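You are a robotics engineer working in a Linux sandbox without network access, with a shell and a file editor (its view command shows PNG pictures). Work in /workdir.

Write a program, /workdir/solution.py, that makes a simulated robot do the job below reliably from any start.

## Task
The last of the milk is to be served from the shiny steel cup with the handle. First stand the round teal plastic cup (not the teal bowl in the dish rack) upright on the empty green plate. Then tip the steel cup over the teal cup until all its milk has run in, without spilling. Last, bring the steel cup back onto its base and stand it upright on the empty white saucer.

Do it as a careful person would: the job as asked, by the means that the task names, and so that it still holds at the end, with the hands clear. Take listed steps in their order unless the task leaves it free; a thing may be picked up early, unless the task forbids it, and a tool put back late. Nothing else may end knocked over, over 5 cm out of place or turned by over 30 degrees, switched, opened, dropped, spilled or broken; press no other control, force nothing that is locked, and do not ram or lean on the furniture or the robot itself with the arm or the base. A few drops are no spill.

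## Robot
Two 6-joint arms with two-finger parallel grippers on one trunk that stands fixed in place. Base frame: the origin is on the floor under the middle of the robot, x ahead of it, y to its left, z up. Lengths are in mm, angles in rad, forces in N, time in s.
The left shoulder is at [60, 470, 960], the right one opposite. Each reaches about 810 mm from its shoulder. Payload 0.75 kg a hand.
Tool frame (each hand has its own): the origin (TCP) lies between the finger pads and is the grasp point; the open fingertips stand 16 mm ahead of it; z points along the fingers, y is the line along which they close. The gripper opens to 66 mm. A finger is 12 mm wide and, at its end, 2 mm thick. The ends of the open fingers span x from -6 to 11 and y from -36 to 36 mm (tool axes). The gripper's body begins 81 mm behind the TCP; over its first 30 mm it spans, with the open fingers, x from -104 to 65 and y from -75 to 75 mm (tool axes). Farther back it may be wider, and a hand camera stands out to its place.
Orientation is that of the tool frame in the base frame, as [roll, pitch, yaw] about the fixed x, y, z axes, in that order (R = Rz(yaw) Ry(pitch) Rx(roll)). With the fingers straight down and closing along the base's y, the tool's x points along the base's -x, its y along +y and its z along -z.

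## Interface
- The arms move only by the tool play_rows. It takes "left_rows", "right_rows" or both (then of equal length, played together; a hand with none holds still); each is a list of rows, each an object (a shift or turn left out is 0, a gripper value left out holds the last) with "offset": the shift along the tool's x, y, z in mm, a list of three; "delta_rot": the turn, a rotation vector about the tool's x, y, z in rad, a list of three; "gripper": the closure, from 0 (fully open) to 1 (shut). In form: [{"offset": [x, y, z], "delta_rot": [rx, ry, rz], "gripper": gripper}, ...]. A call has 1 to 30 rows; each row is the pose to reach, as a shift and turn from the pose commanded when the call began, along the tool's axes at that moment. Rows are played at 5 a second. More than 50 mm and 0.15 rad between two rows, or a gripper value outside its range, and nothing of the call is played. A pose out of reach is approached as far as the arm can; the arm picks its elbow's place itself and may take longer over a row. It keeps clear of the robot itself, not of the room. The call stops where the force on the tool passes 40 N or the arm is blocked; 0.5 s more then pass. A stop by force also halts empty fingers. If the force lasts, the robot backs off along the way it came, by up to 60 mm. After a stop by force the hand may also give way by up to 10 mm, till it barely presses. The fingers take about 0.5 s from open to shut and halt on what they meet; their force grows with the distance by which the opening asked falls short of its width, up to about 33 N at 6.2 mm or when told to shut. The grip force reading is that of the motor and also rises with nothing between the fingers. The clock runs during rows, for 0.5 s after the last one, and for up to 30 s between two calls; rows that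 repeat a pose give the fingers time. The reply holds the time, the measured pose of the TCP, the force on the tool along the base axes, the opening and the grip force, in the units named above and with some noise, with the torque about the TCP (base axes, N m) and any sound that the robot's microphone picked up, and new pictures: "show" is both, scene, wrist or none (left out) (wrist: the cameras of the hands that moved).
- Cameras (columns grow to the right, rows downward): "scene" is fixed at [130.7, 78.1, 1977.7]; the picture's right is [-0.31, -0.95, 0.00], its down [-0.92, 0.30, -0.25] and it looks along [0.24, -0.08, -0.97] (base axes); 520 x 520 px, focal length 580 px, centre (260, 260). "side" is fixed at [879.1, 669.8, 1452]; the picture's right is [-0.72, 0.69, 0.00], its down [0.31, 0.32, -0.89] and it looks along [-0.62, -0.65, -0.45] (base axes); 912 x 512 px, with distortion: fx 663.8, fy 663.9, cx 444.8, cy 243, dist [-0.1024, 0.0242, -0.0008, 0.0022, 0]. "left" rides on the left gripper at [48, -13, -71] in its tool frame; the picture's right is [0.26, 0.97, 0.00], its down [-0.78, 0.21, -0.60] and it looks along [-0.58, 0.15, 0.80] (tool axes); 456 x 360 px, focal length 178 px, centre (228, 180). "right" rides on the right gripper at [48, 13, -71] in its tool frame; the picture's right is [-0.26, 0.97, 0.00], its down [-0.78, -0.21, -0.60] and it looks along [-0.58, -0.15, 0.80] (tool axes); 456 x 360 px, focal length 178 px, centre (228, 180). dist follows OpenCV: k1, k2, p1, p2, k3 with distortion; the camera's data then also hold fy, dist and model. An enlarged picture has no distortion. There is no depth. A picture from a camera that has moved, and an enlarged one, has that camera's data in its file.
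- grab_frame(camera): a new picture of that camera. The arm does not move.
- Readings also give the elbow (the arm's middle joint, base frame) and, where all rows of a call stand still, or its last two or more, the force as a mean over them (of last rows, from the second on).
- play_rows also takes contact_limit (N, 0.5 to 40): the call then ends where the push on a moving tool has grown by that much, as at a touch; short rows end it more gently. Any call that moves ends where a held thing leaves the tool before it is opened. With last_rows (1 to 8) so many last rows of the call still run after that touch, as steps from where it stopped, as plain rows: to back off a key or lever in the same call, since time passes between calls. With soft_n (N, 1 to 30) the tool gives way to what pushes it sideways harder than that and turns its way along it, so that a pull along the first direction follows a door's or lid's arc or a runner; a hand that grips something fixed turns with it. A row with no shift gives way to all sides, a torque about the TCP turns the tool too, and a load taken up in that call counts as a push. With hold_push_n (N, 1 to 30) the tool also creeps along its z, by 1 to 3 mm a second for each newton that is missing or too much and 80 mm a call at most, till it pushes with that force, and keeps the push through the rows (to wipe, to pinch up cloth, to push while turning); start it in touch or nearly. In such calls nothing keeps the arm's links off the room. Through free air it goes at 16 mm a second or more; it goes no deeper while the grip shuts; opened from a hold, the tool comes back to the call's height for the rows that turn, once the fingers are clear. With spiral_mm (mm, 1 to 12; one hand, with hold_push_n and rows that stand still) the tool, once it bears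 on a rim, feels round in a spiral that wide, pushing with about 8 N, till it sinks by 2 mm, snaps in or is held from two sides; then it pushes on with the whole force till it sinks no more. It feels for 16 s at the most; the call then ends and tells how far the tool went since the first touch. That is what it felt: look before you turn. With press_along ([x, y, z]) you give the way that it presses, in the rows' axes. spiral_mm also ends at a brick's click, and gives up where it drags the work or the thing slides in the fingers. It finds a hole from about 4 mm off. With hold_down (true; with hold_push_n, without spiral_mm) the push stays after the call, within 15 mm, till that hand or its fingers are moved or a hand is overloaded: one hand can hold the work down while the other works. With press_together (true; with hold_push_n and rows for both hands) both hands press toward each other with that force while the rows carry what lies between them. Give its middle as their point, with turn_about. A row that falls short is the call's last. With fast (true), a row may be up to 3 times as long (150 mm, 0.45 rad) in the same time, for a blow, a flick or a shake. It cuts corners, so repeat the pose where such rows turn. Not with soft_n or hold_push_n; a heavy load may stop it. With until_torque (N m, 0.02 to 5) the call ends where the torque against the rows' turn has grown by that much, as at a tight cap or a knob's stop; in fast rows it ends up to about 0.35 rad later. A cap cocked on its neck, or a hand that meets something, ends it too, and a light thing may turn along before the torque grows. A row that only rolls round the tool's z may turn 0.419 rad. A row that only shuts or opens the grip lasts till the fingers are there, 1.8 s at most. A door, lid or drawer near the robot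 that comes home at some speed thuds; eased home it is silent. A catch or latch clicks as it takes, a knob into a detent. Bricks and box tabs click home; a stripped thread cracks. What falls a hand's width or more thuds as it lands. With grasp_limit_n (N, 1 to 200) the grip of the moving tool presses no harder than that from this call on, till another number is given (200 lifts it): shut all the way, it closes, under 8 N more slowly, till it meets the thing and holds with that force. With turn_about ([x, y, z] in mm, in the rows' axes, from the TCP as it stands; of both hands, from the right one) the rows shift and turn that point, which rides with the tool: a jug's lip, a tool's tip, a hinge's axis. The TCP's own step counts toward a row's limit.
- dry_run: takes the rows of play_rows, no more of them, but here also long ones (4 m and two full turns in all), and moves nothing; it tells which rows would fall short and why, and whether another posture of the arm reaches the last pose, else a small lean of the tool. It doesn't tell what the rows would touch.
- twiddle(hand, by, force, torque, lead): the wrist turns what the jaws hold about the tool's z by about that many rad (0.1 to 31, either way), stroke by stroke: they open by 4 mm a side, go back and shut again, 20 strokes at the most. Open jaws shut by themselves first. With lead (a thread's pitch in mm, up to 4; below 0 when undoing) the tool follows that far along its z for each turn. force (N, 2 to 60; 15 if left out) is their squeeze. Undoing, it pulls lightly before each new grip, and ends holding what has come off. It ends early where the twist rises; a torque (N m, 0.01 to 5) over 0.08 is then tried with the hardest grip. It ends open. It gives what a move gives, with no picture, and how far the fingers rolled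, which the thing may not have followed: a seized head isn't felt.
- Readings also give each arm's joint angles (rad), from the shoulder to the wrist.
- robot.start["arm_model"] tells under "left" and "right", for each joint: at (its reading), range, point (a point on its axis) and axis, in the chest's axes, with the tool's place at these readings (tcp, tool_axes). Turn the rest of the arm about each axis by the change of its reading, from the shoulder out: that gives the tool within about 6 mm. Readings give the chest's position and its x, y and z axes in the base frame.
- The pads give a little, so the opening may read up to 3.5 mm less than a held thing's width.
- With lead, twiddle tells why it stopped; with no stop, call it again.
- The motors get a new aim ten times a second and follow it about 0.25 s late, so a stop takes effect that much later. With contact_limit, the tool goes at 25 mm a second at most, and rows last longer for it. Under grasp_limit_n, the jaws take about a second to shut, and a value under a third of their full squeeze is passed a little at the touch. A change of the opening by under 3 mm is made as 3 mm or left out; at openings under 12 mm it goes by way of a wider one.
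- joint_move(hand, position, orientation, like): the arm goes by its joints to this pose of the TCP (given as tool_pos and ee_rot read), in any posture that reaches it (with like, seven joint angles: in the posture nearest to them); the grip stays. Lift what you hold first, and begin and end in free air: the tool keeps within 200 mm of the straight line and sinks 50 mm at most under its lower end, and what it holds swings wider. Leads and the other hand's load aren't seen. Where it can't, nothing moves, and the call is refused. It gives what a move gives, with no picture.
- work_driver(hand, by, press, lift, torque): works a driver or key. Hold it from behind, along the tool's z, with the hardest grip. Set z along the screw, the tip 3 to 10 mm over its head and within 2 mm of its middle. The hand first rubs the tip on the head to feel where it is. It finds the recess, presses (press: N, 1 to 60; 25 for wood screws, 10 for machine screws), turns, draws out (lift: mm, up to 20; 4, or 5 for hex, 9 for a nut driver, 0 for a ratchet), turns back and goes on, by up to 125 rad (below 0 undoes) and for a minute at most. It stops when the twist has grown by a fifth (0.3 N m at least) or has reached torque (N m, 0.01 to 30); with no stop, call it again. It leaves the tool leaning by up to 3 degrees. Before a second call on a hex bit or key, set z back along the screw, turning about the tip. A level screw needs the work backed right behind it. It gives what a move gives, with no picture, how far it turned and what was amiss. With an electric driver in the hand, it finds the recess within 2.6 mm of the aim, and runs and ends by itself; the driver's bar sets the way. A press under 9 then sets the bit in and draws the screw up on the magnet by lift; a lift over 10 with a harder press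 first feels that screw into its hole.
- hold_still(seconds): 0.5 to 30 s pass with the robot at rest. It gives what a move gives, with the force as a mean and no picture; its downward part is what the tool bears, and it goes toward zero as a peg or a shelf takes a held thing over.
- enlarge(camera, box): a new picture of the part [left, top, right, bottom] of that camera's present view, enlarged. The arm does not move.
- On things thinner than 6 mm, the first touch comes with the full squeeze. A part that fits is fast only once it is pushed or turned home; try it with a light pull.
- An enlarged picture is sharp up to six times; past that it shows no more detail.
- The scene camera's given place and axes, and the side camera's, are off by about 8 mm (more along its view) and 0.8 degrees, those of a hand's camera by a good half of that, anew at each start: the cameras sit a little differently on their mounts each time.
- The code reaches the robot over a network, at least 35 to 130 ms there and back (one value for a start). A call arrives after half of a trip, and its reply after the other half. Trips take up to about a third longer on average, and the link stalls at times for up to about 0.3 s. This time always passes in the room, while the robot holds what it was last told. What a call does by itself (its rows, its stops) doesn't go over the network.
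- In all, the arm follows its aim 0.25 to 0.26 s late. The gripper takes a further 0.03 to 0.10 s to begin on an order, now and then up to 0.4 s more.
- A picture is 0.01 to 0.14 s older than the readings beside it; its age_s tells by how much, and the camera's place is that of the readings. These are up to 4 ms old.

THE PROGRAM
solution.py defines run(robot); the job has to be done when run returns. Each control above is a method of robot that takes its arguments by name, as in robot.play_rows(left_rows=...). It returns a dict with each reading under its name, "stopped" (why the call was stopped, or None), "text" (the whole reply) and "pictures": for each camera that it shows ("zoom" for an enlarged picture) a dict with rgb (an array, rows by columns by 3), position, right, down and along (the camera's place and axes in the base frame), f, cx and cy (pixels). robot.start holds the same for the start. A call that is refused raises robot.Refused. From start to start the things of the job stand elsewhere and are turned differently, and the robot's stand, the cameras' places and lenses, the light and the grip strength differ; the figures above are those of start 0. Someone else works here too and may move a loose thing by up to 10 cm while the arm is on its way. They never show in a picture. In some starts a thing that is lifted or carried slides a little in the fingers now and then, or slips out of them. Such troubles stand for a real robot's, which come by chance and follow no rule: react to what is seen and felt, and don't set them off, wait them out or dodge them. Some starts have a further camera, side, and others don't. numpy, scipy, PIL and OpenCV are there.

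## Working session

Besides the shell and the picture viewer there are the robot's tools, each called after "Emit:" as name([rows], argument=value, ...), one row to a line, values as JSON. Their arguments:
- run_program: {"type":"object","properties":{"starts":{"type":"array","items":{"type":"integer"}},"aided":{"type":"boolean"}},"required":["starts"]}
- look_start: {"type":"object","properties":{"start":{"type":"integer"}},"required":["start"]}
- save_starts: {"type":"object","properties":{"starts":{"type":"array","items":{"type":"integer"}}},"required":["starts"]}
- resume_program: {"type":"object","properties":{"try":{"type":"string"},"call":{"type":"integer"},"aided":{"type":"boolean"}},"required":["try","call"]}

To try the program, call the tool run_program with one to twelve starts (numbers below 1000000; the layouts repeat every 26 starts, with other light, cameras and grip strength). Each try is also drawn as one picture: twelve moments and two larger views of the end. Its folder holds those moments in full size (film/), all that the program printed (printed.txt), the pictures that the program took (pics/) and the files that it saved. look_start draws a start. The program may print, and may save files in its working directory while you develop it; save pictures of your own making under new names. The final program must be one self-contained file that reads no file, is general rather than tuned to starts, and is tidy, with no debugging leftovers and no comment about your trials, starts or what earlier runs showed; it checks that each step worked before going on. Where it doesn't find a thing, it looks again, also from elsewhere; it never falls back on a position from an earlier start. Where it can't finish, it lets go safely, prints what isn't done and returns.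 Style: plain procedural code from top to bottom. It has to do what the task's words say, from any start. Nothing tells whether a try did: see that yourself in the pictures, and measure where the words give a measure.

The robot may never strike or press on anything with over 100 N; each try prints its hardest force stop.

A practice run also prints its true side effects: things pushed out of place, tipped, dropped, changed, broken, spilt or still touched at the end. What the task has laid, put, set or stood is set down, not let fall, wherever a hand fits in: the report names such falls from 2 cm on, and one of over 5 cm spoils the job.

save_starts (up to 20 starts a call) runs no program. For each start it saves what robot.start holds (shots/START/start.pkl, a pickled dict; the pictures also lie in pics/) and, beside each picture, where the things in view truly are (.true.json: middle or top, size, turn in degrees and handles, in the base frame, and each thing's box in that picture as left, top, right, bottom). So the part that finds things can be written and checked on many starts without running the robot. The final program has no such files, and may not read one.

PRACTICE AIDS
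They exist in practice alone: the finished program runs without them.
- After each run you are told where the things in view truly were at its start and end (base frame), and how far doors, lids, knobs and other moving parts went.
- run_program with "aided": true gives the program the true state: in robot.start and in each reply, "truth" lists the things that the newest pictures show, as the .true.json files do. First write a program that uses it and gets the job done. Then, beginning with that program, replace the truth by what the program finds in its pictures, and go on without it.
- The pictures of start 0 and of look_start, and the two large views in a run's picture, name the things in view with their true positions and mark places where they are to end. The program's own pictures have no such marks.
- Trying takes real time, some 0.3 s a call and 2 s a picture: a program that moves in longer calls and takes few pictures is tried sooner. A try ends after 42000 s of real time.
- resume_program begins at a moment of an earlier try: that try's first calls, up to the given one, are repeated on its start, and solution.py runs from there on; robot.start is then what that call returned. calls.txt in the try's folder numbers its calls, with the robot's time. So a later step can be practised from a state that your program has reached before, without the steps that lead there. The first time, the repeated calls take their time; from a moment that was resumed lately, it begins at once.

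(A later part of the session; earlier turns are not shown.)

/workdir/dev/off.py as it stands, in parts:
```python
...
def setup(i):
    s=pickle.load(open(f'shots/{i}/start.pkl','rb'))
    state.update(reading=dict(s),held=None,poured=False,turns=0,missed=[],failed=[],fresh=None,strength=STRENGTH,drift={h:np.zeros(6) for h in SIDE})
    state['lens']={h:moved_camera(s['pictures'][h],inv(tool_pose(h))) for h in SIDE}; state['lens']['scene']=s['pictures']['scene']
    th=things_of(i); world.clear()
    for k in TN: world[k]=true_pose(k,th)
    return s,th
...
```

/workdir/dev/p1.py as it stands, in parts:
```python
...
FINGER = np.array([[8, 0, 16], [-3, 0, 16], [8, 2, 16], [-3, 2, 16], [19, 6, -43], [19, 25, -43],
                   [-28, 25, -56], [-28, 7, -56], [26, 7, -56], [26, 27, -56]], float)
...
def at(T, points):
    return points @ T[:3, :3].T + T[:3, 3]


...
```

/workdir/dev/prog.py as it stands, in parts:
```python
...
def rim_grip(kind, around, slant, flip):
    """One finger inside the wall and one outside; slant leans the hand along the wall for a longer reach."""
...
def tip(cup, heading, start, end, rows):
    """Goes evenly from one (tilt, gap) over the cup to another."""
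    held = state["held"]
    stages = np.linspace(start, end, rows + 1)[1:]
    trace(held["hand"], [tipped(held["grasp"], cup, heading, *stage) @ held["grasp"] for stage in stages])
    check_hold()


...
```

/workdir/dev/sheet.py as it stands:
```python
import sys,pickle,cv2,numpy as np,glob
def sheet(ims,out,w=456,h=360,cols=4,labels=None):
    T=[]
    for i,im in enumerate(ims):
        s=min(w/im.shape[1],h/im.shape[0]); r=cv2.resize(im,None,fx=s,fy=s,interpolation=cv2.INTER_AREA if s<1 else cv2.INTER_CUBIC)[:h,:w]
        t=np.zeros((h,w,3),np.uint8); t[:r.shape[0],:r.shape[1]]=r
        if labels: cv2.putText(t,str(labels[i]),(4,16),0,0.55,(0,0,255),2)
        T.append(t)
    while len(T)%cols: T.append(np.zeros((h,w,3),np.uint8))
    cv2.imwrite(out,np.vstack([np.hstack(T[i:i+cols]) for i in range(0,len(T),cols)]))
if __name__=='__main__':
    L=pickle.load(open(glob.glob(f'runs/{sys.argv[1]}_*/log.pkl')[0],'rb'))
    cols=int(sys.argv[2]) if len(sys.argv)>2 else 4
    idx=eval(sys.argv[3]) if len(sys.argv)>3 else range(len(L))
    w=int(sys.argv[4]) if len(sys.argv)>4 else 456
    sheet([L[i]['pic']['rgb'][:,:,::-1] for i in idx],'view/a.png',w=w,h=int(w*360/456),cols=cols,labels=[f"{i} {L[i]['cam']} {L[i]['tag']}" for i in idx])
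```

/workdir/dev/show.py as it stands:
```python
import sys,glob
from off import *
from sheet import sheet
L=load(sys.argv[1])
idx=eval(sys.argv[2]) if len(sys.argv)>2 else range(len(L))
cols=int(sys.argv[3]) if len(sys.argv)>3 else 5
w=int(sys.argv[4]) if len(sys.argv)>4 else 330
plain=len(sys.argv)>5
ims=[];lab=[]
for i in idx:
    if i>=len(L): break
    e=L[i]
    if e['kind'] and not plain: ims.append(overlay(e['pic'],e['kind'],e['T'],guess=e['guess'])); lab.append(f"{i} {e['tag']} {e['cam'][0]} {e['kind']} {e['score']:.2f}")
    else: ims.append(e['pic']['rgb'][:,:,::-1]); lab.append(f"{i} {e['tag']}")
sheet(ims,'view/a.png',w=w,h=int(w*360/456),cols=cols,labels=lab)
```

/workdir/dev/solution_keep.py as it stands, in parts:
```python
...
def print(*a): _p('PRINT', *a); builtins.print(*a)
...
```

```bash
cd /workdir && cut -c1-170 runs/030_start8/out.txt | sed -n '231,$p' | grep -v "find scene\|search scene\|overlook\|still_there" | sed 's/  */ /g' | head -150
```

```text
[ 286.0 c199] right 15 [ 495.2 -182.3 1124.7] F [-14.5 -10.3 -8.5] o 65.9 q [34.2 16.6 59.3 -1.8 78. 3.3]
[ 286.0 c201] #87 search right pot 0.67 [ 614.6 -133.6 893.5] yaw 2 lean [-1.2 1. ] moved [-14.7 -11.8 15.5] true [ 613. -132.4] foot 900.0 yaw -2 tilt 0
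[ 291.4 c202] right 15 [ 299.3 -468.8 1157.9] F [9.1 1.5 6.8] o 65.9 q [ -0.5 -33.6 104. 0.9 88.2 -0.6]
[ 291.4 c202] take right pot side=0 q=[ 26.4 39.8 54.3 30.3 54.2 -26.4]
[ 296.6 c203] right 17 [ 527.8 -167.9 1092.5] F [-16.9 -11. -8.6] o 65.9 q [33.3 23.6 54.8 -1.4 75.4 2.1]
[ 296.6 c204] #88 closer_look right pot 0.67 [ 615.6 -131.6 893.5] yaw 2 lean [-0.9 -0.1] moved [ 0.9 2. -6.5] true [ 613. -132.4] foot 900.0 yaw -2 tilt 0
[ 299.7 c205] right 4 [ 597.4 -133.4 1046. ] F [-21.8 -10.6 -7.2] o 65.9 q [ 24.4 37. 47. 28. 64.6 -22.7]
[ 299.7 c206] #89 closer_look right pot 0.75 [ 617.6 -132.5 897.6] yaw 0 lean [-0.7 -1. ] moved [ 2. -0.9 4.1] true [ 613. -132.4] foot 900.0 yaw -2 tilt 0
[ 302.0 c207] right 2 [ 598.5 -132.3 1047.4] F [-19.2 -7.6 -3.7] o 30.0 q [ 24.3 37.1 46.8 28.7 64.2 -23. ]
[ 303.4 c208] right 4 [ 610.7 -114.8 1017.1] F [-5.6 -3.8 0.7] o 30.0 q [ 26.1 41. 45.5 26.2 59.8 -20.9]
[ 303.4 c209] #90 closer_look right pot 0.72 [ 618.9 -133.9 898.2] yaw -1 lean [-1.5 -1.9] moved [ 1.3 -1.4 0.5] true [ 613. -132.4] foot 900.0 yaw -2 tilt 0
[ 305.4 c210] right 4 [ 604.8 -109.4 985. ] F [25.9 13.4 2.3] o 30.0 q [ 27.6 39.7 53.6 24.9 52.7 -21.3]
[ 306.3 c211] right 2 [ 602.1 -108. 980.9] F [25.6 13.5 1.4] o 30.0 q [ 27.8 38.9 56.1 26. 50.5 -22.8]
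[ 307.5 c212] right 2 [ 601.7 -107.3 982.4] F [16.3 8.5 -0.6] o 4.8 q [ 27.7 38.8 56.1 26.5 50.5 -22.7]
[ 307.5 c213] #91 peek taken true [ 616.2 -127.8] foot 900.0 yaw 9 tilt 3 | held [ 616.1 -131.6 896.9] yaw -1 lean [0. 0.]
[ 307.5 c214] -> opening 4.8 level -3.1 grasp off [-1.6 2.3 -2.8]
[ 307.5 c214] slide [492.3 -76.5 900. ] yaw -82 lean [0. 0.]
[ 313.2 c215] right 25 [548.6 -74. 989.3] F [-11.1 -17.7 -0.6] o 2.5 q [ 48.1 36.8 58.9 -36.2 56.9 77.1]
[ 316.0 c216] right 11 [517.5 -60.3 989.8] F [ -8. -19.1 3.8] o 2.5 q [ 54.2 50.4 33.5 -41.3 85.2 95.3]
[ 316.0 c217] #93 peek slid true [505.4 -81.7] foot 895.0 yaw -65 tilt 14 | held [496.8 -77.9 904. ] yaw -82 lean [ 0.2 -0.8]
[ 316.0 c217] -> [496.8 -77.9 904. ] yaw -82 lean [ 0.2 -0.8] opening 2.5
[ 316.0 c217] put_down [496.8 -77.9 904. ] yaw -82 lean [0. 0.]
[ 316.8 c218] right 1 [517.8 -60.3 989.7] F [ -6.3 -13. 5.8] o 2.5 q [ 54.1 51.2 32. -41.1 86.1 94.8]
[ 317.6 c219] right 1 [517.3 -59.8 989.5] F [-0.2 -4.7 4.6] o 2.5 q [ 54.1 51.7 30.8 -40.5 86.8 94.5]
[ 318.4 c220] right 1 [517.5 -59.4 989.3] F [8.1 5.1 7.2] o 2.5 q [ 54.1 51.5 31.2 -40.5 86.5 94.5]
[ 319.1 c221] right 1 [517.4 -59.5 989.3] F [17.3 19.7 14.4] o 2.5 q [ 54.1 51.1 32. -40.5 86. 94.8]
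[ 319.1 c222] #94 peek letgo true [504.4 -80.7] foot 895.0 yaw -65 tilt 13 | held [495.7 -76.6 903.6] yaw -82 lean [ 0.5 -0.1]
[ 319.1 c222] let_go [495.7 -76.6 903.6] yaw -82 lean [ 0.5 -0.1]
[ 321.2 c223] right 2 [519.6 -62.3 991.3] F [-10.1 -16.2 -4.9] o 32.3 q [ 53.8 50.9 32.3 -40.9 85.9 94.8]
[ 324.0 c224] right 11 [ 501.2 -69.4 1060.7] F [17.8 26.3 8.3] o 32.5 q [ 54.5 44.3 30.8 -39.2 89.9 92.2]
[ 325.6 c225] right 2 [ 501. -69.8 1062.8] F [-12. -18.2 -8.5] o 65.9 q [ 54.5 44.1 30.9 -39.2 89.8 92.2]
[ 325.6 c226] #95 peek put | held 
[ 325.6 c226] clear_hands 
[ 330.9 c227] right 23 [ 297.9 -469.9 1156.9] F [6.7 1.5 7.6] o 65.9 q [ -0.3 -34.2 104.6 0.4 87.8 0.1]
[ 330.9 c231] take right pot side=-1 q=[ 41.3 18.1 105.5 -93.4 17.2 112.3]
[ 337.1 c232] right 15 [ 418.9 -118.4 1102.7] F [-11.4 -11.2 -7.8] o 65.9 q [44.9 15.5 63.6 -1.3 80.4 2.6]
[ 337.1 c233] #100 closer_look right pot 0.66 [508.3 -80. 894.1] yaw -57 lean [-0.9 -0.5] moved [19.4 -0.5 -5.9] true [505.7 -82.6] foot 900.0 yaw -59 tilt 0
[ 342.4 c234] right 15 [ 494.6 -163.5 995.9] F [10.5 11.4 -2.9] o 65.9 q [ 40.3 8.8 111.1 -82. 13.9 98.4]
[ 342.4 c235] #101 closer_look right pot 0.80 [514.2 -86.6 895.3] yaw -57 lean [-1.7 -0.6] moved [ 5.9 -6.6 1.2] true [505.7 -82.6] foot 900.0 yaw -59 tilt 0
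[ 344.5 c236] right 2 [ 493.3 -164.1 995.8] F [ 8.9 6.1 -4.4] o 21.7 q [ 40.3 8.6 111.3 -81.6 13.8 98.2]
[ 345.9 c237] right 4 [ 520.8 -159.6 973. ] F [-11.5 -6.3 3.3] o 21.7 q [ 38.8 14.9 107.1 -89.7 13.7 103.8]
[ 345.9 c238] #102 closer_look right pot 0.53 [511.2 -85.4 896.5] yaw -56 lean [-0.9 2.9] moved [-2.9 1.3 1.2] true [505.7 -82.6] foot 900.0 yaw -59 tilt 0
[ 347.8 c239] right 4 [ 541.8 -150.2 958.4] F [-9.8 -7.4 3.6] o 21.7 q [ 37.2 19.7 101. -70.1 11.2 84.9]
[ 348.9 c240] right 3 [ 549.7 -147. 953.2] F [-11.2 -7.5 3.6] o 21.7 q [ 36.9 21.5 99. -68.4 11. 83.4]
[ 350.1 c241] right 2 [ 550.4 -146.3 952.9] F [-9.5 -6.9 4.5] o 9.4 q [ 36.8 21.7 98.8 -67.1 10.9 81.8]
[ 350.1 c242] #103 peek taken true [511.7 -85. ] foot 899.0 yaw -51 tilt 1 | held [514.1 -84.5 895.5] yaw -56 lean [-0. 0.]
[ 350.1 c243] -> opening 9.4 level -4.5 grasp off [-0.4 0.5 0.9]
[ 350.1 c243] PRINT Trying again, because the steel cup stands too far away to be lifted
[ 350.1 c243] clear_hands 
[ 351.2 c244] right 2 [ 550.8 -146.2 952.8] F [-8.3 -5.5 5.4] o 9.4 q [ 36.7 21.7 98.8 -67.2 10.6 81.8]
[ 351.2 c244] put_down [514.4 -84.4 895.5] yaw -56 lean [0. 0.]
[ 352.4 c245] right 1 [ 552.3 -147.1 951.8] F [-3. -2.8 3. ] o 9.4 q [ 36.5 21.9 98.7 -67.7 10.3 83.1]
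[ 353.1 c246] right 1 [ 552.2 -147.6 951.3] F [1.3 1.2 3.9] o 9.4 q [ 36.5 21.9 98.9 -70.2 10.3 85.9]
[ 353.9 c247] right 1 [ 552.1 -147.2 951.6] F [-0.2 0.5 6.8] o 9.4 q [ 36.5 21.9 99. -71.5 10.3 86.7]
[ 354.7 c248] right 1 [ 552.4 -147.2 951.5] F [-3.3 -1.2 8.7] o 9.4 q [ 36.6 21.9 99.1 -73.3 10.2 88.7]
[ 354.7 c249] #105 peek letgo true [513.7 -86. ] foot 897.0 yaw -51 tilt 3 | held [516.7 -84.2 895. ] yaw -57 lean [ 1. -0.3]
[ 354.7 c249] let_go [516.7 -84.2 895. ] yaw -57 lean [ 1. -0.3]
[ 356.3 c250] right 2 [ 551.6 -147.1 950.5] F [-0.5 0.3 -1.1] o 24.4 q [ 36.6 22. 99.1 -71.8 10.3 87.2]
[ 359.0 c251] right 10 [ 516.8 -162.9 1010.8] F [11.5 7.9 -3.3] o 24.4 q [ 37.9 10.2 106.8 -76. 11.2 91.9]
[ 360.1 c252] right 2 [ 516.6 -162.8 1010.9] F [11.3 7. -5.5] o 65.9 q [ 37.9 10.2 106.9 -76.2 11.3 92.2]
[ 360.1 c253] #106 peek put | held 
[ 364.0 c254] right 16 [ 301.2 -472.1 1159.8] F [ 1.3 1.1 -7.6] o 65.9 q [ -0.9 -33.3 103.4 0.5 88.2 -0.7]
[ 364.0 c258] take right pot side=0 q=[46. 29.3 68.9 -8.9 49.7 43.8]
[ 371.2 c259] right 15 [ 426.7 -116.5 1103.7] F [-11.3 -11.3 -8. ] o 65.9 q [44.3 17. 61.4 -0.8 80.9 2.5]
[ 371.2 c260] #111 closer_look right pot 0.60 [514.8 -83.4 894.5] yaw -48 lean [-0.9 -0.6] moved [19.7 -2.6 -5.5] true [512.4 -84.2] foot 900.0 yaw -50 tilt 0
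[ 374.5 c261] right 5 [ 500.3 -73.3 1050.5] F [-14.5 -13.8 -5.4] o 65.9 q [43.4 26.2 60.7 -4.8 60.7 36.3]
[ 374.5 c262] #112 closer_look right pot 0.66 [516.2 -87.6 895.6] yaw -48 lean [-1.1 -0. ] moved [ 1.4 -4.3 1. ] true [512.4 -84.2] foot 900.0 yaw -50 tilt 0
[ 376.8 c263] right 2 [ 502.3 -72.5 1051.6] F [-4.1 -4.3 1.2] o 30.0 q [43.4 26.4 60.4 -5. 60.3 36.8]
[ 378.2 c264] right 4 [ 516.2 -68.3 1019.2] F [-6. -5.9 0.9] o 30.0 q [42.9 30. 60.4 -5.5 57.5 36.1]
[ 378.9 c265] right 1 [ 517.9 -67.9 1012.8] F [-16. -14.2 -5.4] o 30.0 q [42.8 30.7 60.3 -5.5 57.4 36.2]
[ 378.9 c266] #113 closer_look right pot 0.76 [515.1 -88.6 896.8] yaw -49 lean [-1.7 0.5] moved [-1.2 -1. 1.3] true [512.4 -84.2] foot 900.0 yaw -50 tilt 0
[ 380.9 c267] right 4 [517.6 -61.3 989.4] F [2.1 1.3 5. ] o 30.0 q [43.7 32.2 62.3 -7.4 54.2 39.4]
[ 382.3 c268] right 4 [515.5 -58.3 978.8] F [2.5 3.3 5.7] o 30.0 q [44.1 32.9 62.9 -7.5 53.4 40. ]
[ 383.4 c269] right 2 [515.1 -57.8 978.5] F [-6. -5.8 2. ] o 6.7 q [44.1 32.9 62.9 -7.5 53.5 40.3]
[ 383.4 c270] #114 peek taken true [516.6 -83. ] foot 900.0 yaw -42 tilt 1 | held [515.8 -86.2 896. ] yaw -49 lean [ 0. -0.]
[ 383.4 c271] -> opening 6.7 level -4.0 grasp off [ 0.5 0.7 -0.8]
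[ 383.4 c271] slide [495.2 -80.8 900. ] yaw -86 lean [0. 0.]
[ 387.3 c272] right 16 [514. -59.9 979.6] F [-15.3 -20.9 -3.1] o 6.4 q [ 50.1 42.1 46.5 -26.5 73.5 83.7]
[ 387.3 c273] #116 peek slid true [500. -82.5] foot 899.0 yaw -77 tilt 2 | held [497.9 -83.4 897.1] yaw -86 lean [-0.2 -0.2]
[ 387.3 c273] -> [497.9 -83.4 897.1] yaw -86 lean [-0.2 -0.2] opening 6.4
[ 387.3 c273] put_down [497.9 -83.4 897.1] yaw -86 lean [0. 0.]
[ 388.1 c274] right 1 [514.2 -59.7 979.4] F [ 9.1 10.3 10.9] o 6.3 q [ 50.1 42.1 46.5 -26.5 73.5 83.9]
[ 389.2 c275] right 1 [514.1 -59.6 979.4] F [12.4 14.6 14.4] o 6.3 q [ 50.1 41.9 47. -26.6 73. 84. ]
[ 390.0 c276] right 1 [514.1 -59.5 979.5] F [ 9.1 8.6 12.4] o 6.3 q [ 50.1 41.8 47.3 -26.6 72.8 84.1]
[ 390.7 c277] right 1 [513.8 -59.6 979.6] F [12. 13.7 16.8] o 6.3 q [ 50.1 41.1 48.6 -26.7 71.6 84.6]
[ 390.7 c278] #117 peek letgo true [500.6 -82.5] foot 899.0 yaw -76 tilt 3 | held [498.6 -82. 896.6] yaw -86 lean [ 0.6 -0.8]
[ 390.7 c278] let_go [498.6 -82. 896.6] yaw -86 lean [ 0.6 -0.8]
[ 392.8 c279] right 2 [514.3 -59.8 981.3] F [-6.1 -6.8 -3.1] o 32.3 q [ 50.1 41.1 48.4 -26.7 71.7 84.5]
[ 395.6 c280] right 11 [ 502.5 -73.8 1061.6] F [ 3.6 3.2 -5.2] o 32.3 q [ 49.9 34.1 45.8 -25.4 76.9 81.8]
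[ 397.2 c281] right 2 [ 502.2 -74.1 1063.3] F [-1.2 -0.3 0.3] o 65.9 q [ 49.9 34. 45.8 -25.3 77. 81.8]
[ 397.2 c282] #118 peek put | held 
[ 397.2 c282] clear_hands 
[ 401.9 c283] right 20 [ 297.8 -470.5 1159. ] F [8. 2.2 7.1] o 65.9 q [ -1. -34.2 104.2 1. 87.9 -0.8]
[ 401.9 c287] take right pot side=-1 q=[ 44.2 16. 108.9 -92.2 23. 115.3]
[ 408.0 c288] right 15 [ 413.1 -117.4 1103.1] F [-11.5 -11.9 -7.8] o 65.9 q [45.5 14.9 64.5 -1.5 80.2 2.8]
[ 408.0 c289] #123 closer_look right pot 0.62 [501.3 -82.6 894.5] yaw -70 lean [-1.2 0.3] moved [19.2 -3.2 -5.5] true [498.4 -81.9] foot 900.0 yaw -72 tilt 0
[ 413.3 c290] right 15 [ 470.3 -169.7 994.6] F [ 9.7 11.7 -2.5] o 65.9 q [ 44.8 6.2 115. -84.6 22.3 106.7]
[ 413.3 c291] #124 closer_look right pot 0.75 [510.1 -85.9 896.4] yaw -70 lean [-1.7 -0.3] moved [ 8.8 -3.3 1.8] true [498.4 -81.9] foot 900.0 yaw -72 tilt 0
[ 415.3 c292] right 2 [ 469.8 -169.8 994.8] F [ 8.7 10. -1.9] o 21.8 q [ 44.7 6.1 115.1 -84.6 22.2 106.8]
[ 416.7 c293] right 4 [ 501.2 -162.1 973.1] F [-9.7 -8.2 1.3] o 21.8 q [ 42.8 13.2 109.3 -85.6 21.6 105.4]
[ 416.7 c294] #125 closer_look right pot 0.58 [507.5 -86. 896.6] yaw -71 lean [-1.9 1.1] moved [-2.7 -0.2 0.3] true [498.4 -81.9] foot 900.0 yaw -72 tilt 0
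[ 418.6 c295] right 4 [ 518.7 -156.8 961.3] F [-11.5 -8.3 1.9] o 21.8 q [ 41.7 17.1 105.4 -83.6 21.1 103.8]
[ 419.8 c296] right 3 [ 528.2 -154.5 956.3] F [-11.2 -8.1 1.8] o 21.8 q [ 41.1 19. 103.2 -81.1 20.7 101. ]
[ 421.0 c297] right 2 [ 528.6 -153.7 956.4] F [-6.9 -6.6 3.4] o 9.4 q [ 41.1 19.1 103.1 -81.6 20.7 101. ]
[ 421.0 c298] #126 peek taken true [502.4 -84.7] foot 900.0 yaw -65 tilt 0 | held [508.6 -84.1 898.5] yaw -71 lean [-0. 0.]
[ 421.0 c299] -> opening 9.4 level -1.5 grasp off [-0.9 0.3 0.7]
[ 421.0 c299] pour 
[ 421.0 c299] carry [ 347.6 -300.4 997.5] yaw -111 lean [0. 0.]
[ 424.2 c300] right 12 [ 528.4 -155.7 1010.4] F [ 2.4 0.6 -12.7] o 9.4 q [ 41.1 14.4 97.9 -57. 25.1 74. ]
[ 425.4 c301] right 3 [ 528.8 -154.1 1024.4] F [ 1.2 1. -12.7] o 9.4 q [ 41.1 13.5 97. -55.1 25.2 72.3]
[ 430.1 c302] right 21 [ 316.6 -364.4 1053.6] F [ 9.6 9.8 -2.5] o 9.4 q [ 58.8 -28.2 135.5 -59.6 73.3 107.5]
[ 430.9 c303] right 1 [ 317.2 -368.3 1055. ] F [-5.5 -8.7 -7.9] o 9.4 q [ 58.5 -28.1 135.5 -59.9 74. 106.9]
[ 430.9 c304] #128 peek carried true [ 346.6 -302.9] foot 991.0 yaw -108 tilt 2 | held [ 346.8 -302.1 997.3] yaw -111 lean [ 0.1 -0.1]
[ 430.9 c304] -> [ 346.8 -302.1 997.3] yaw -111 lean [ 0.1 -0.1] opening 9.4
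[ 430.9 c304] post_watch 
[ 435.4 c305] left 19 [ 355.4 -57.1 1131.7] F [-15.5 19.1 -9.9] o 65.9 q [ 49.9 30.9 44.3 36.8 72.2 -49.9]
[ 435.4 c305] -> left [ 355.4 -57.1 1131.7] q=[-49.8 30.7 44.6 -37. 72. 50. ]
[ 435.4 c305] guide 
[ 435.4 c306] #129 guide left pot 0.79 [ 343.1 -305.3 1008.4] yaw -109 lean [-1.7 3.1] moved [-4.7 -3.4 8.7] true [ 347.6 -302.9] foot 992.0 yaw -108 tilt 2
[ 435.4 c307] #130 guide left cup 0.89 [ 355.2 -285.2 919.9] yaw 30 lean [-2.2 4. ] moved [-0.5 -6.4 9.9] true [ 368. -284.] foot 909.0 yaw 73 tilt 0
[ 435.4 c307] -> place [ 364.4 -278.3 912. ] held [ 346.2 -300.5 998.9] yaw -109 lean [ 0.5 -0.8]
[ 435.4 c307] tip to (42, 24)
[ 441.2 c308] right 18 [ 365.6 -365.6 1104.9] F [-0.6 -3.2 -1.2] o 9.4 q [ 52.8 -23.9 129.6 -72.3 71.4 60.6]
[ 441.2 c308] guide 
[ 441.2 c309] #131 guide left pot 0.73 [ 379.1 -364.1 1020.2] yaw -85 lean [-44.9 -2.1] moved [ 12.3 -11.9 -3.5] true [ 377. -341.] foot 979.0 yaw -88 tilt 45
[ 441.2 c310] -> place [ 356. -271. 914.5] held [ 372.9 -351.7 1013.5] yaw -87 lean [-42.8 -5.2]
[ 443.3 c311] right 3 [ 357.7 -359.9 1104.4] F [ -3.7 -10. -8.9] o 9.4 q [ 54.5 -23.8 127.8 -68.6 73.5 58. ]
[ 443.3 c311] tip to (56, 12)
[ 446.0 c312] right 10 [ 362.2 -344. 1100.8] F [ 2.1 -1.3 0.6] o 9.4 q [ 57.6 -19.8 129.6 -76.4 75.5 54.2]
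[ 446.0 c312] guide 
[ 446.0 c313] #133 guide left pot 0.70 [ 373.1 -354.9 1020. ] yaw -76 lean [-57.9 -7.4] moved [0.2 6.1 4.2] true [ 371. -330.] foot 971.0 yaw -80 tilt 57
[ 446.0 c314] -> place [ 355. -279.4 910. ] held [ 365.9 -352.3 1008.5] yaw -79 lean [-56. -9.8]
[ 447.8 c315] right 2 [ 364.1 -351.7 1094.7] F [ 5.4 12.9 -2.7] o 9.4 q [ 56.4 -19.9 131.1 -77. 74.7 56.4]
[ 447.8 c315] tip to (66, 8)
[ 449.8 c316] right 7 [ 364.8 -339.5 1093.4] F [ 1.8 -0.8 1.2] o 9.4 q [ 59.1 -16.2 132.4 -83.1 78.4 55.6]
[ 449.8 c316] guide 
[ 449.8 c317] #135 guide left pot 0.60 [ 380.2 -361.3 1016.4] yaw -76 lean [-64.9 -11.4] moved [-0.5 2.1 1.2] true [ 376. -333.] foot 964.0 yaw -83 tilt 65
[ 449.8 c318] -> place [ 355.2 -279.4 908.3] held [ 373.6 -359.2 1003.2] yaw -79 lean [-63.1 -13.3]
[ 451.4 c319] right 1 [ 363.6 -339. 1092. ] F [2.6 0.5 1. ] o 9.4 q [ 59.4 -16.2 133.1 -83.8 78.5 55.1]
[ 451.4 c319] tip to (86, 7)
[ 454.4 c320] right 12 [ 358.3 -309.5 1080.4] F [ -4. -10.5 -3.9] o 9.4 q [ 64.4 -5.2 134.1 -92.5 89. 52. ]
[ 454.4 c320] guide 
[ 454.4 c321] #137 guide left pot 0.54 [ 381.9 -362. 1016.1] yaw -72 lean [-82.2 -21.2] moved [ 0.7 0.1 -1.3] true [ 374. -322.] foot 963.0 yaw -95 tilt 86
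[ 454.4 c322] -> place [ 355.4 -275.5 907.6] held [ 375.6 -356.3 1002.2] yaw -76 lean [-80.9 -21.5]
[ 454.4 c322] tip to (102, 7)
[ 457.8 c323] right 10 [ 352.2 -274.9 1075.5] F [ -2.6 -11.2 -0.7] o 9.4 q [ 67.5 5.7 131.4 -98.2 99.2 44.9]
[ 457.8 c323] guide 
[ 457.8 c324] #139 guide left pot 0.56 [ 379.8 -344.4 1032.9] yaw -74 lean [-99. -25.6] moved [-0.9 4.5 3. ] true [ 371. -302.] foot 961.0 yaw 111 tilt 103
[ 457.8 c325] -> place [ 359.3 -276.7 904.5] held [ 376.1 -341.8 1015.9] yaw -79 lean [-98.2 -23.8]
[ 457.8 c325] tip to (126, 8)
```

```bash
cd /workdir && python3 dev/show.py 030_start8 "[62,63,64,65,78]" 3 440; ls runs/030_start8; ls runs/030_start8/film | head -20
```

```text
calls.txt
film
film.png
log.pkl
out.txt
pics
printed.txt
solution.py
00_0s.png
01_13s.png
02_29s.png
03_75s.png
04_105s.png
05_132s.png
06_165s.png
07_211s.png
08_253s.png
09_349s.png
10_435s.png
11_524s.png
```

View /workdir/view/a.png

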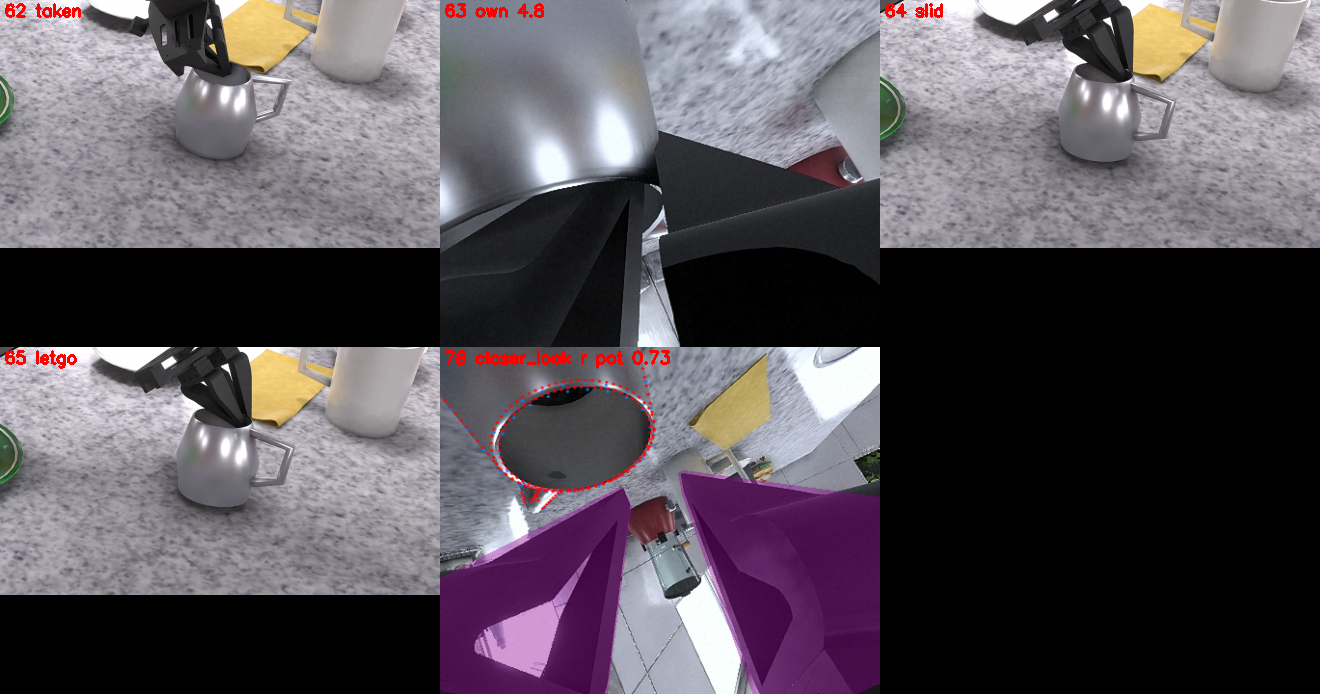

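```bash
cd /workdir && python3 -c "
from PIL import Image
a=Image.open('runs/030_start8/film/05_132s.png'); print(a.size)
b=Image.open('runs/030_start8/film/07_211s.png')
W,H=a.size
o=Image.new('RGB',(2*W,H)); o.paste(a,(0,0)); o.paste(b,(W,0)); o.save('view/a.png')
"; cat dev/off.py; cat dev/t33.py | head -30
```

```text
(640, 400)
import sys,json,pickle,time
sys.path.insert(0,'dev')
import numpy as np
import prog as P
from prog import *
TN={'cup':'plastic cup','plate':'bread plate','saucer':'saucer','pot':'milk pot'}
def true_pose(kind,things):
    t=[t for t in things if t['name']==TN[kind]]
    if not t: return None
    t=t[0]
    if kind=='pot':
        a=np.radians(t['yaw']+180); c=np.array(t['centre'])-18*compass(a)
    else: a=np.radians(t['yaw']); c=np.array(t['centre'],float)
    c[2]=t['foot_top_z'][0]
    return upright(c,a)
def things_of(i):
    out={}
    import glob
    for f in sorted(glob.glob(f'shots/{i}/pics/*.true.json')):
        for t in json.load(open(f))['things']: out.setdefault(t['name'],t)
    return list(out.values())
def fake(hand,tool):
    state['reading'][hand+'_tool_pos']=tool[:3,3].copy()
    state['reading'][hand+'_ee_rot']=Rotation.from_matrix(tool[:3,:3]).as_euler('xyz')
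def setup(i):
    s=pickle.load(open(f'shots/{i}/start.pkl','rb'))
    state.update(reading=dict(s),held=None,poured=False,turns=0,missed=[],failed=[],fresh=None,strength=STRENGTH,drift={h:np.zeros(6) for h in SIDE})
    state['lens']={h:moved_camera(s['pictures'][h],inv(tool_pose(h))) for h in SIDE}; state['lens']['scene']=s['pictures']['scene']
    th=things_of(i); world.clear()
    for k in TN: world[k]=true_pose(k,th)
    return s,th
def parked():
    for h in SIDE: fake(h,shift([300,SIDE[h]*470,1160])@pointing(0,1.2))
class Fake:
    def __init__(s,start): s.start=start
    def grab_frame(s,camera): return {'pictures':{camera:dict(s.start['pictures'][camera])}}
    def enlarge(s,camera,box):
        p=s.start['pictures'][camera]; H,W=p['rgb'].shape[:2]; l,t,r,b=box
        k=min(W/(r-l),H/(b-t),6); cx,cy=(l+r)/2,(t+b)/2
        M=np.array([[k,0,W/2-k*cx],[0,k,H/2-k*cy]])
        return {'pictures':{'zoom':dict(p,rgb=cv2.warpAffine(p['rgb'],M,(W,H),flags=cv2.INTER_CUBIC),f=p['f']*k,cx=W/2+k*(p['cx']-cx),cy=H/2+k*(p['cy']-cy))}}
def overlay(pic,kind,T,handle=True,k=1,guess=None):
    im=cv2.resize(pic['rgb'][:,:,::-1],None,fx=k,fy=k,interpolation=cv2.INTER_CUBIC)
    if 'mask' in pic:
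        m=cv2.resize(pic['mask'].astype(np.float32),None,fx=k,fy=k)<0.5; im[m]=im[m]*0.6+np.array([60,0,60])
    for TT,col in ((guess,(255,128,0)),(T,(0,0,255))):
        if TT is None: continue
        e=all_edges(kind,TT,pic,handle); U=project(pic,laid_out(e,TT,pic)[0])
        for u in ((U+0.5)*k-0.5)[::(1 if TT is T else 3)]:
            if np.all(np.abs(u)<9999): cv2.circle(im,(int(u[0]*16),int(u[1]*16)),14,col,-1,cv2.LINE_AA,4)
    return im

def load(d):
    import glob
    L=pickle.load(open(sorted(glob.glob(f'runs/{d}' if glob.glob(f'runs/{d}') else f'runs/{d}*'))[0]+'/log.pkl','rb'))
    for e in L:
        p=e['pic']
        if p['rgb'].ndim<3: p['rgb']=cv2.imdecode(p['rgb'],1); 
        if 'mask' in p: p['mask']=(cv2.imdecode(p['mask'],0) if min(p['mask'].shape+(1,)[:2-p['mask'].ndim])==1 else p['mask']).astype(np.float32)
    return L
from off import *
s,th=setup(0)
def share(hand,grip,tool,opening):
    v=moved_camera(state['lens'][hand],tool); pic=dict(v,mask=np.ones((360,456),np.float32))
    for sg in (-1,1): blot(pic,at(tool,(FINGER+opening/2*Y)*[1,sg,1]))
    e=all_edges(grip['kind'],np.eye(4),pic,True); return visible(pic,project(pic,laid_out(e,np.eye(4),pic)[0])).mean()
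for kind in ('pot','cup'):
  for sl in (0,15,30,40,50,58,-15,-30,-50):
    for flip in (1,-1):
        g=rim_grip(kind,np.pi/2,np.radians(sl),flip)
        if g['grasp'][2,0]>=0.3: continue
        a=approach(g,np.eye(4)); alt=raised(a[1]@shift(-35*UP),5)
        print(kind,sl,flip,'xz %.2f'%g['grasp'][2,0],[ (round(share(h,g,a[0],66),2),round(share(h,g,alt,66),2),round(share(h,g,a[1],30),2)) for h in SIDE])
for g in handle_grips()[::2]:
    a=approach(g,np.eye(4)); alt=raised(a[1]@shift(-35*UP),5)
    print(g['side'],[ (round(share(h,g,a[0],66),2),round(share(h,g,alt,66),2),round(share(h,g,a[1],22),2),round(share(h,g,a[2],9),2)) for h in SIDE])
```

View /workdir/view/a.png

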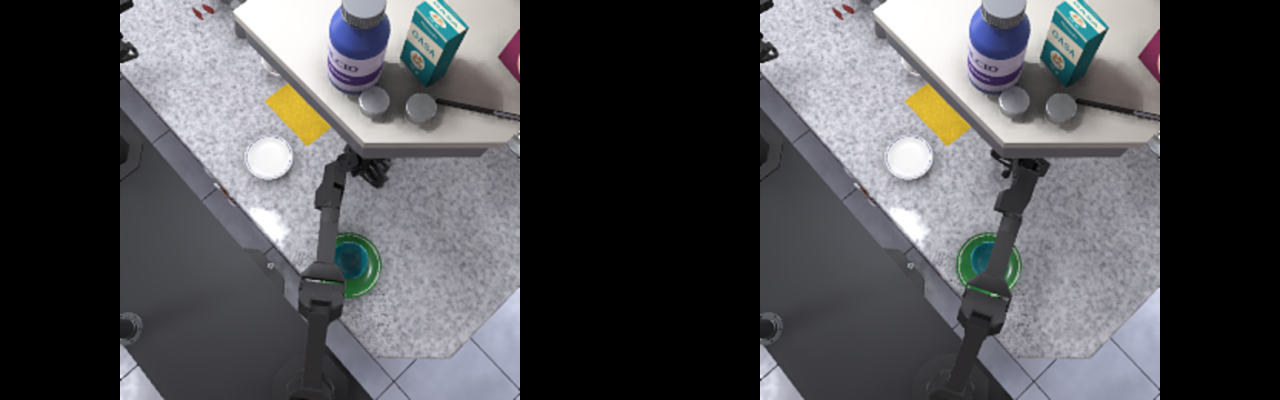

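```bash
cd /workdir && cat > dev/t34.py <<'EOF'
from off import *
from scipy.spatial import ConvexHull
s,th=setup(0)
def pts(op,sg,n=4000):
    F=(FINGER+op/2*Y)*[1,sg,1]; rng=np.random.default_rng(0); out=[]
    for i in range(len(F)):
        for j in range(i): out.append(F[i]+np.linspace(0,1,80)[:,None]*(F[j]-F[i]))
    return np.vstack(out)
def gap(P):
    r=np.hypot(P[:,0],P[:,1]); z=P[:,2]
    a=np.array([42,39.]); b=np.array([30,85.]); Q=np.c_[r,z]; t=np.clip((Q-a)@(b-a)/((b-a)@(b-a)),0,1)
    return np.linalg.norm(Q-(a+t[:,None]*(b-a)),axis=1).min()
for sl in (0,15,30,40,50,58):
    for flip in (1,-1):
        g=rim_grip('pot',np.pi/2,np.radians(sl),flip)
        if g['grasp'][2,0]>=0.3: continue
        G=g['grasp']; tip=at(G,np.array([2.5,0,16]))
        print(sl,flip,'tip',tip.round(1),'tcp',G[:3,3].round(1),[[round(gap(at(G,pts(op,sg))),1) for sg in (-1,1)] for op in (30,22,16,8)])
EOF
OMP_NUM_THREADS=1 PYTHONPATH=$PYTHONPATH:dev python3 dev/t34.py
for d in runs/02[5-9]_* runs/030_*; do grep -A40 "take .* pot side=0" $d/out.txt 2>/dev/null | grep "take .* pot side=0\|-> opening\|peek slid\|\] slide" | sed 's/  */ /g; s/| held//' | cut -c1-150 | sed "s|^|$(basename $d) |"; done | head -90
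```

```text
0 1 tip [ 0.  33.3 63.7] tcp [ 2.5 29.2 79.2] [[np.float64(12.3), np.float64(12.8)], [np.float64(10.1), np.float64(8.8)], [np.float64(7.9), np.float64(5.8)], [np.float64(4.7), np.float64(1.8)]]
0 -1 tip [ 0.  33.3 63.7] tcp [-2.5 29.2 79.2] [[np.float64(12.8), np.float64(12.3)], [np.float64(8.8), np.float64(10.1)], [np.float64(5.8), np.float64(7.9)], [np.float64(1.8), np.float64(4.7)]]
15 1 tip [-6.4 32.8 65.5] tcp [ 0.2 29.  79.8] [[np.float64(8.8), np.float64(12.8)], [np.float64(8.6), np.float64(8.8)], [np.float64(7.1), np.float64(5.8)], [np.float64(4.0), np.float64(1.8)]]
15 -1 tip [-6.4 32.8 65.5] tcp [-4.6 28.7 81.1] [[np.float64(12.8), np.float64(11.8)], [np.float64(8.8), np.float64(10.3)], [np.float64(5.8), np.float64(7.7)], [np.float64(1.8), np.float64(4.0)]]
30 -1 tip [-11.2  31.3  67.3] tcp [-5.3 27.5 81.9] [[np.float64(12.2), np.float64(4.7)], [np.float64(8.3), np.float64(6.0)], [np.float64(5.3), np.float64(6.4)], [np.float64(1.3), np.float64(2.9)]]
40 -1 tip [-15.7  29.6  68.4] tcp [-7.3 26.1 81.9] [[np.float64(11.4), np.float64(0.2)], [np.float64(7.4), np.float64(1.0)], [np.float64(4.5), np.float64(1.9)], [np.float64(0.5), np.float64(1.9)]]
50 -1 tip [-23.2  24.8  69.6] tcp [-12.6  21.7  81.4] [[np.float64(7.9), np.float64(0.0)], [np.float64(3.9), np.float64(0.0)], [np.float64(0.9), np.float64(0.2)], [np.float64(0.0), np.float64(0.0)]]
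58 -1 tip [-35.6  17.8  70.6] tcp [-23.3  15.1  80.8] [[np.float64(2.6), np.float64(0.0)], [np.float64(0.0), np.float64(0.0)], [np.float64(0.0), np.float64(0.0)], [np.float64(0.0), np.float64(0.0)]]
028_start12 [ 68.3 c55] take left pot side=0 q=[-31.4 29.2 69.1 -32.1 70.5 47. ]
028_start12 [ 88.1 c70] -> opening 6.7 level -3.4 grasp off [-1.1 -0.5 -1.2]
028_start12 [ 88.1 c70] slide [492.6 115.9 900. ] yaw 82 lean [0. 0.]
028_start12 [ 98.2 c73] #27 peek slid true [496.1 124. ] foot 899.0 yaw 71 tilt 3  [491.9 110.9 902.8] yaw 81 lean [-1.1 -0.6]
028_start19 [ 73.9 c65] take left pot side=0 q=[-40.5 39.1 55.6 -3.2 43.2 -17.3]
028_start19 [ 91.6 c77] -> opening 5.2 level -5.7 grasp off [-1. -1.2 -2.6]
028_start19 [ 91.6 c77] slide [524.1 56.4 900. ] yaw -75 lean [0. 0.]
028_start19 [ 96.8 c79] #31 peek slid true [529.6 49. ] foot 896.0 yaw -92 tilt 10  [527.3 56.7 898. ] yaw -75 lean [-0.1 -0.4]
028_start19 [ 223.3 c169] take right pot side=0 q=[ 40. 33.2 62.4 -14.3 54.1 -0.8]
028_start19 [ 241.6 c182] -> opening 8.0 level -1.4 grasp off [ 1.4 -0.2 3.1]
028_start19 [ 241.6 c182] slide [489.2 -89. 900. ] yaw -171 lean [0. 0.]
028_start19 [ 246.3 c184] #72 peek slid true [501. -98.] foot 895.0 yaw -180 tilt 7  [494.9 -93.4 906.3] yaw -171 lean [ 0.1 -0.8]
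028_start19 [ 329.2 c243] take right pot side=0 q=[ 42.3 35.9 54.1 2.9 69.4 -53.4]
028_start19 [ 350.6 c261] take right pot side=0 q=[50. 29.6 63.9 14.2 82.8 13.8]
028_start19 [ 373.4 c276] -> opening 4.3 level -5.8 grasp off [0.7 1.6 1.7]
028_start19 [ 373.4 c276] slide [367.2 -71.3 900. ] yaw 173 lean [0. 0.]
028_start19 [ 381.0 c279] #112 peek slid true [367.9 -72.9] foot 899.0 yaw 174 tilt 3  [368.8 -72. 896.6] yaw 173 lean [ 0.2 -0.3]
028_start2 [ 88.5 c76] take left pot side=0 q=[-30.8 38.7 56.4 -32.5 55.3 30.8]
028_start2 [ 109.8 c90] -> opening 7.4 level 0.0 grasp off [-3.1 -0.4 -2.2]
028_start2 [ 109.8 c90] slide [486.6 90.1 900. ] yaw -73 lean [0. 0.]
028_start2 [ 114.9 c92] #35 peek slid true [486.9 79. ] foot 899.0 yaw -93 tilt 14  [487.9 90.4 899.9] yaw -73 lean [-0.3 -0.5]
028_start8 [ 77.5 c66] take right pot side=0 q=[ 35.9 35.1 62.7 -25.9 46.7 18.1]
028_start8 [ 90.7 c73] take right pot side=0 q=[ 36. 35. 62.9 -26.3 46.8 18.8]
028_start8 [ 103.8 c80] take right pot side=0 q=[ 36. 35. 62.8 -26.1 46.7 18.4]
028_start8 [ 117.0 c87] take right pot side=0 q=[ 36.1 35. 62.9 -26.5 46.9 19.1]
028_start8 [ 143.5 c103] take right pot side=0 q=[ 40.9 45. 49.6 -48.8 63.1 54.4]
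028_start8 [ 157.9 c112] take right pot side=0 q=[ 36. 35. 62.9 -26.3 46.8 18.7]
028_start8 [ 186.8 c128] take right pot side=0 q=[ 40.9 44.9 49.7 -48.8 63.1 54.5]
028_start8 [ 211.4 c140] take right pot side=0 q=[ 38.1 39.5 59.6 -44.6 47. 43.5]
028_start8 [ 225.4 c152] take right pot side=0 q=[ 35.9 35.1 62.8 -26.1 46.7 18.4]
028_start8 [ 241.1 c159] take right pot side=0 q=[ 36. 35. 62.9 -26.3 46.8 18.7]
028_start8 [ 254.3 c166] take right pot side=0 q=[ 36. 35. 62.9 -26.4 46.8 18.9]
028_start8 [ 267.5 c173] take right pot side=0 q=[ 36. 35. 62.9 -26.3 46.8 18.8]
028_start8 [ 281.1 c180] take right pot side=0 q=[ 36. 35. 62.9 -26.3 46.8 18.7]
030_start12 [ 68.0 c61] take left pot side=0 q=[-36.6 33.2 58.7 -16.7 75.3 8.4]
030_start12 [ 89.6 c75] -> opening 2.4 level -3.0 grasp off [-0.4 0.1 -0.4]
030_start12 [ 89.6 c75] slide [492.4 116. 900. ] yaw 81 lean [0. 0.]
030_start12 [ 99.6 c78] #28 peek slid true [492.6 120.5] foot 899.0 yaw 76 tilt 2  [492.6 112.9 899.8] yaw 81 lean [-0.6 -0.5]
030_start13 [ 67.5 c55] take left pot side=0 q=[-19.8 39.3 55.3 -32.4 55.9 30.7]
030_start13 [ 88.8 c67] take left pot side=0 q=[-15.6 42.1 55. -49.3 60.2 55.2]
030_start13 [ 115.4 c83] take left pot side=0 q=[-19.2 40.3 53.5 -21. 48.5 54.2]
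030_start13 [ 141.9 c100] take left pot side=0 q=[-35.4 44.1 51.1 49.7 64.7 -57. ]
030_start13 [ 164.5 c113] take left pot side=0 q=[-19.4 39.8 54.4 -33.1 57.1 32.1]
030_start13 [ 189.0 c127] take left pot side=0 q=[-16. 41.3 56.4 -49.2 58.4 54.5]
030_start13 [ 214.4 c145] -> opening 11.5 level -0.9 grasp off [-4.6 -1.7 -2.5]
030_start13 [ 214.4 c145] slide [600.9 213.8 900. ] yaw 94 lean [0. 0.]
030_start13 [ 224.6 c148] #62 peek slid true [616.1 223.8] foot 894.0 yaw 64 tilt 16  [602.6 213.8 905.3] yaw 94 lean [-0.5 -0.6]
030_start13 [ 241.5 c166] take left pot side=0 q=[-25.8 30.8 66.4 3.6 49.9 -34.1]
030_start13 [ 259.3 c178] -> opening 6.9 level -6.6 grasp off [ 0.4 -1.3 0.2]
030_start13 [ 259.3 c178] slide [608.2 239.9 900. ] yaw 99 lean [0. 0.]
030_start13 [ 263.3 c180] #74 peek slid true [616.4 240.1] foot 899.0 yaw 85 tilt 4  [612.7 244.2 896.2] yaw 99 lean [ 0. -0.7]
030_start13 [ 276.5 c194] take left pot side=0 q=[-23.8 36.5 53.3 -3.2 69.6 143.8]
030_start13 [ 300.1 c209] -> opening 4.5 level -6.6 grasp off [ 1.4 -0.4 -1.3]
030_start13 [ 300.1 c209] slide [596.5 247.7 900. ] yaw 95 lean [0. 0.]
030_start13 [ 302.9 c211] #87 peek slid true [599.6 246. ] foot 899.0 yaw 92 tilt 3  [595.9 248.1 895.4] yaw 95 lean [-0.1 -0. ]
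030_start19 [ 75.1 c65] take left pot side=0 q=[-40.5 39.1 55.6 -3.2 43.2 -17.4]
030_start19 [ 94.5 c77] -> opening 6.4 level -6.6 grasp off [-1.2 -0.1 0.5]
030_start19 [ 94.5 c77] slide [524.1 56.4 900. ] yaw -75 lean [0. 0.]
030_start19 [ 99.8 c79] #32 peek slid true [524.7 50. ] foot 898.0 yaw -86 tilt 5  [523. 55.9 896.5] yaw -75 lean [-0. -0.2]
030_start2 [ 78.9 c65] take left pot side=0 q=[-30.8 38.7 56.4 -32.5 55.3 30.8]
030_start2 [ 102.9 c80] -> opening 8.0 level 0.2 grasp off [-0. 0.4 -0.2]
030_start2 [ 102.9 c80] slide [486.6 90.1 900. ] yaw -73 lean [0. 0.]
030_start2 [ 108.0 c82] #33 peek slid true [489.4 79. ] foot 896.0 yaw -88 tilt 18  [489.2 90.3 903.3] yaw -73 lean [-0.1 -0.4]
030_start8 [ 97.1 c76] take right pot side=0 q=[ 36. 35. 62.9 -26.3 46.8 18.7]
030_start8 [ 111.2 c82] take right pot side=0 q=[ 41.1 45.2 49.3 -48.8 63.3 54.4]
030_start8 [ 159.7 c112] take right pot side=0 q=[ 40.7 45.7 48.4 -48.5 63.4 53.8]
030_start8 [ 192.6 c133] take right pot side=0 q=[30.5 34.9 63.1 19. 43.1 -6.6]
030_start8 [ 215.2 c148] -> opening 4.8 level -2.4 grasp off [-1.7 0.7 -1.8]
030_start8 [ 215.2 c148] slide [ 601. -130.5 900. ] yaw -90 lean [0. 0.]
030_start8 [ 220.3 c150] #64 peek slid true [ 611. -135.3] foot 897.0 yaw 1 tilt 8  [ 605. -134.7 901.1] yaw -90 lean [-0.3 -0.4]
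030_start8 [ 247.7 c173] take right pot side=0 q=[ 22.1 42.5 54.1 48. 57.2 -51.6]
030_start8 [ 291.4 c202] take right pot side=0 q=[ 26.4 39.8 54.3 30.3 54.2 -26.4]
030_start8 [ 307.5 c214] -> opening 4.8 level -3.1 grasp off [-1.6 2.3 -2.8]
030_start8 [ 307.5 c214] slide [492.3 -76.5 900. ] yaw -82 lean [0. 0.]
030_start8 [ 316.0 c217] #93 peek slid true [505.4 -81.7] foot 895.0 yaw -65 tilt 14  [496.8 -77.9 904. ] yaw -82 lean [ 0.2 -0.8]
030_start8 [ 364.0 c258] take right pot side=0 q=[46. 29.3 68.9 -8.9 49.7 43.8]
030_start8 [ 383.4 c271] -> opening 6.7 level -4.0 grasp off [ 0.5 0.7 -0.8]
030_start8 [ 383.4 c271] slide [495.2 -80.8 900. ] yaw -86 lean [0. 0.]
030_start8 [ 387.3 c273] #116 peek slid true [500. -82.5] foot 899.0 yaw -77 tilt 2  [497.9 -83.4 897.1] yaw -86 lean [-0.2 -0.2]
```

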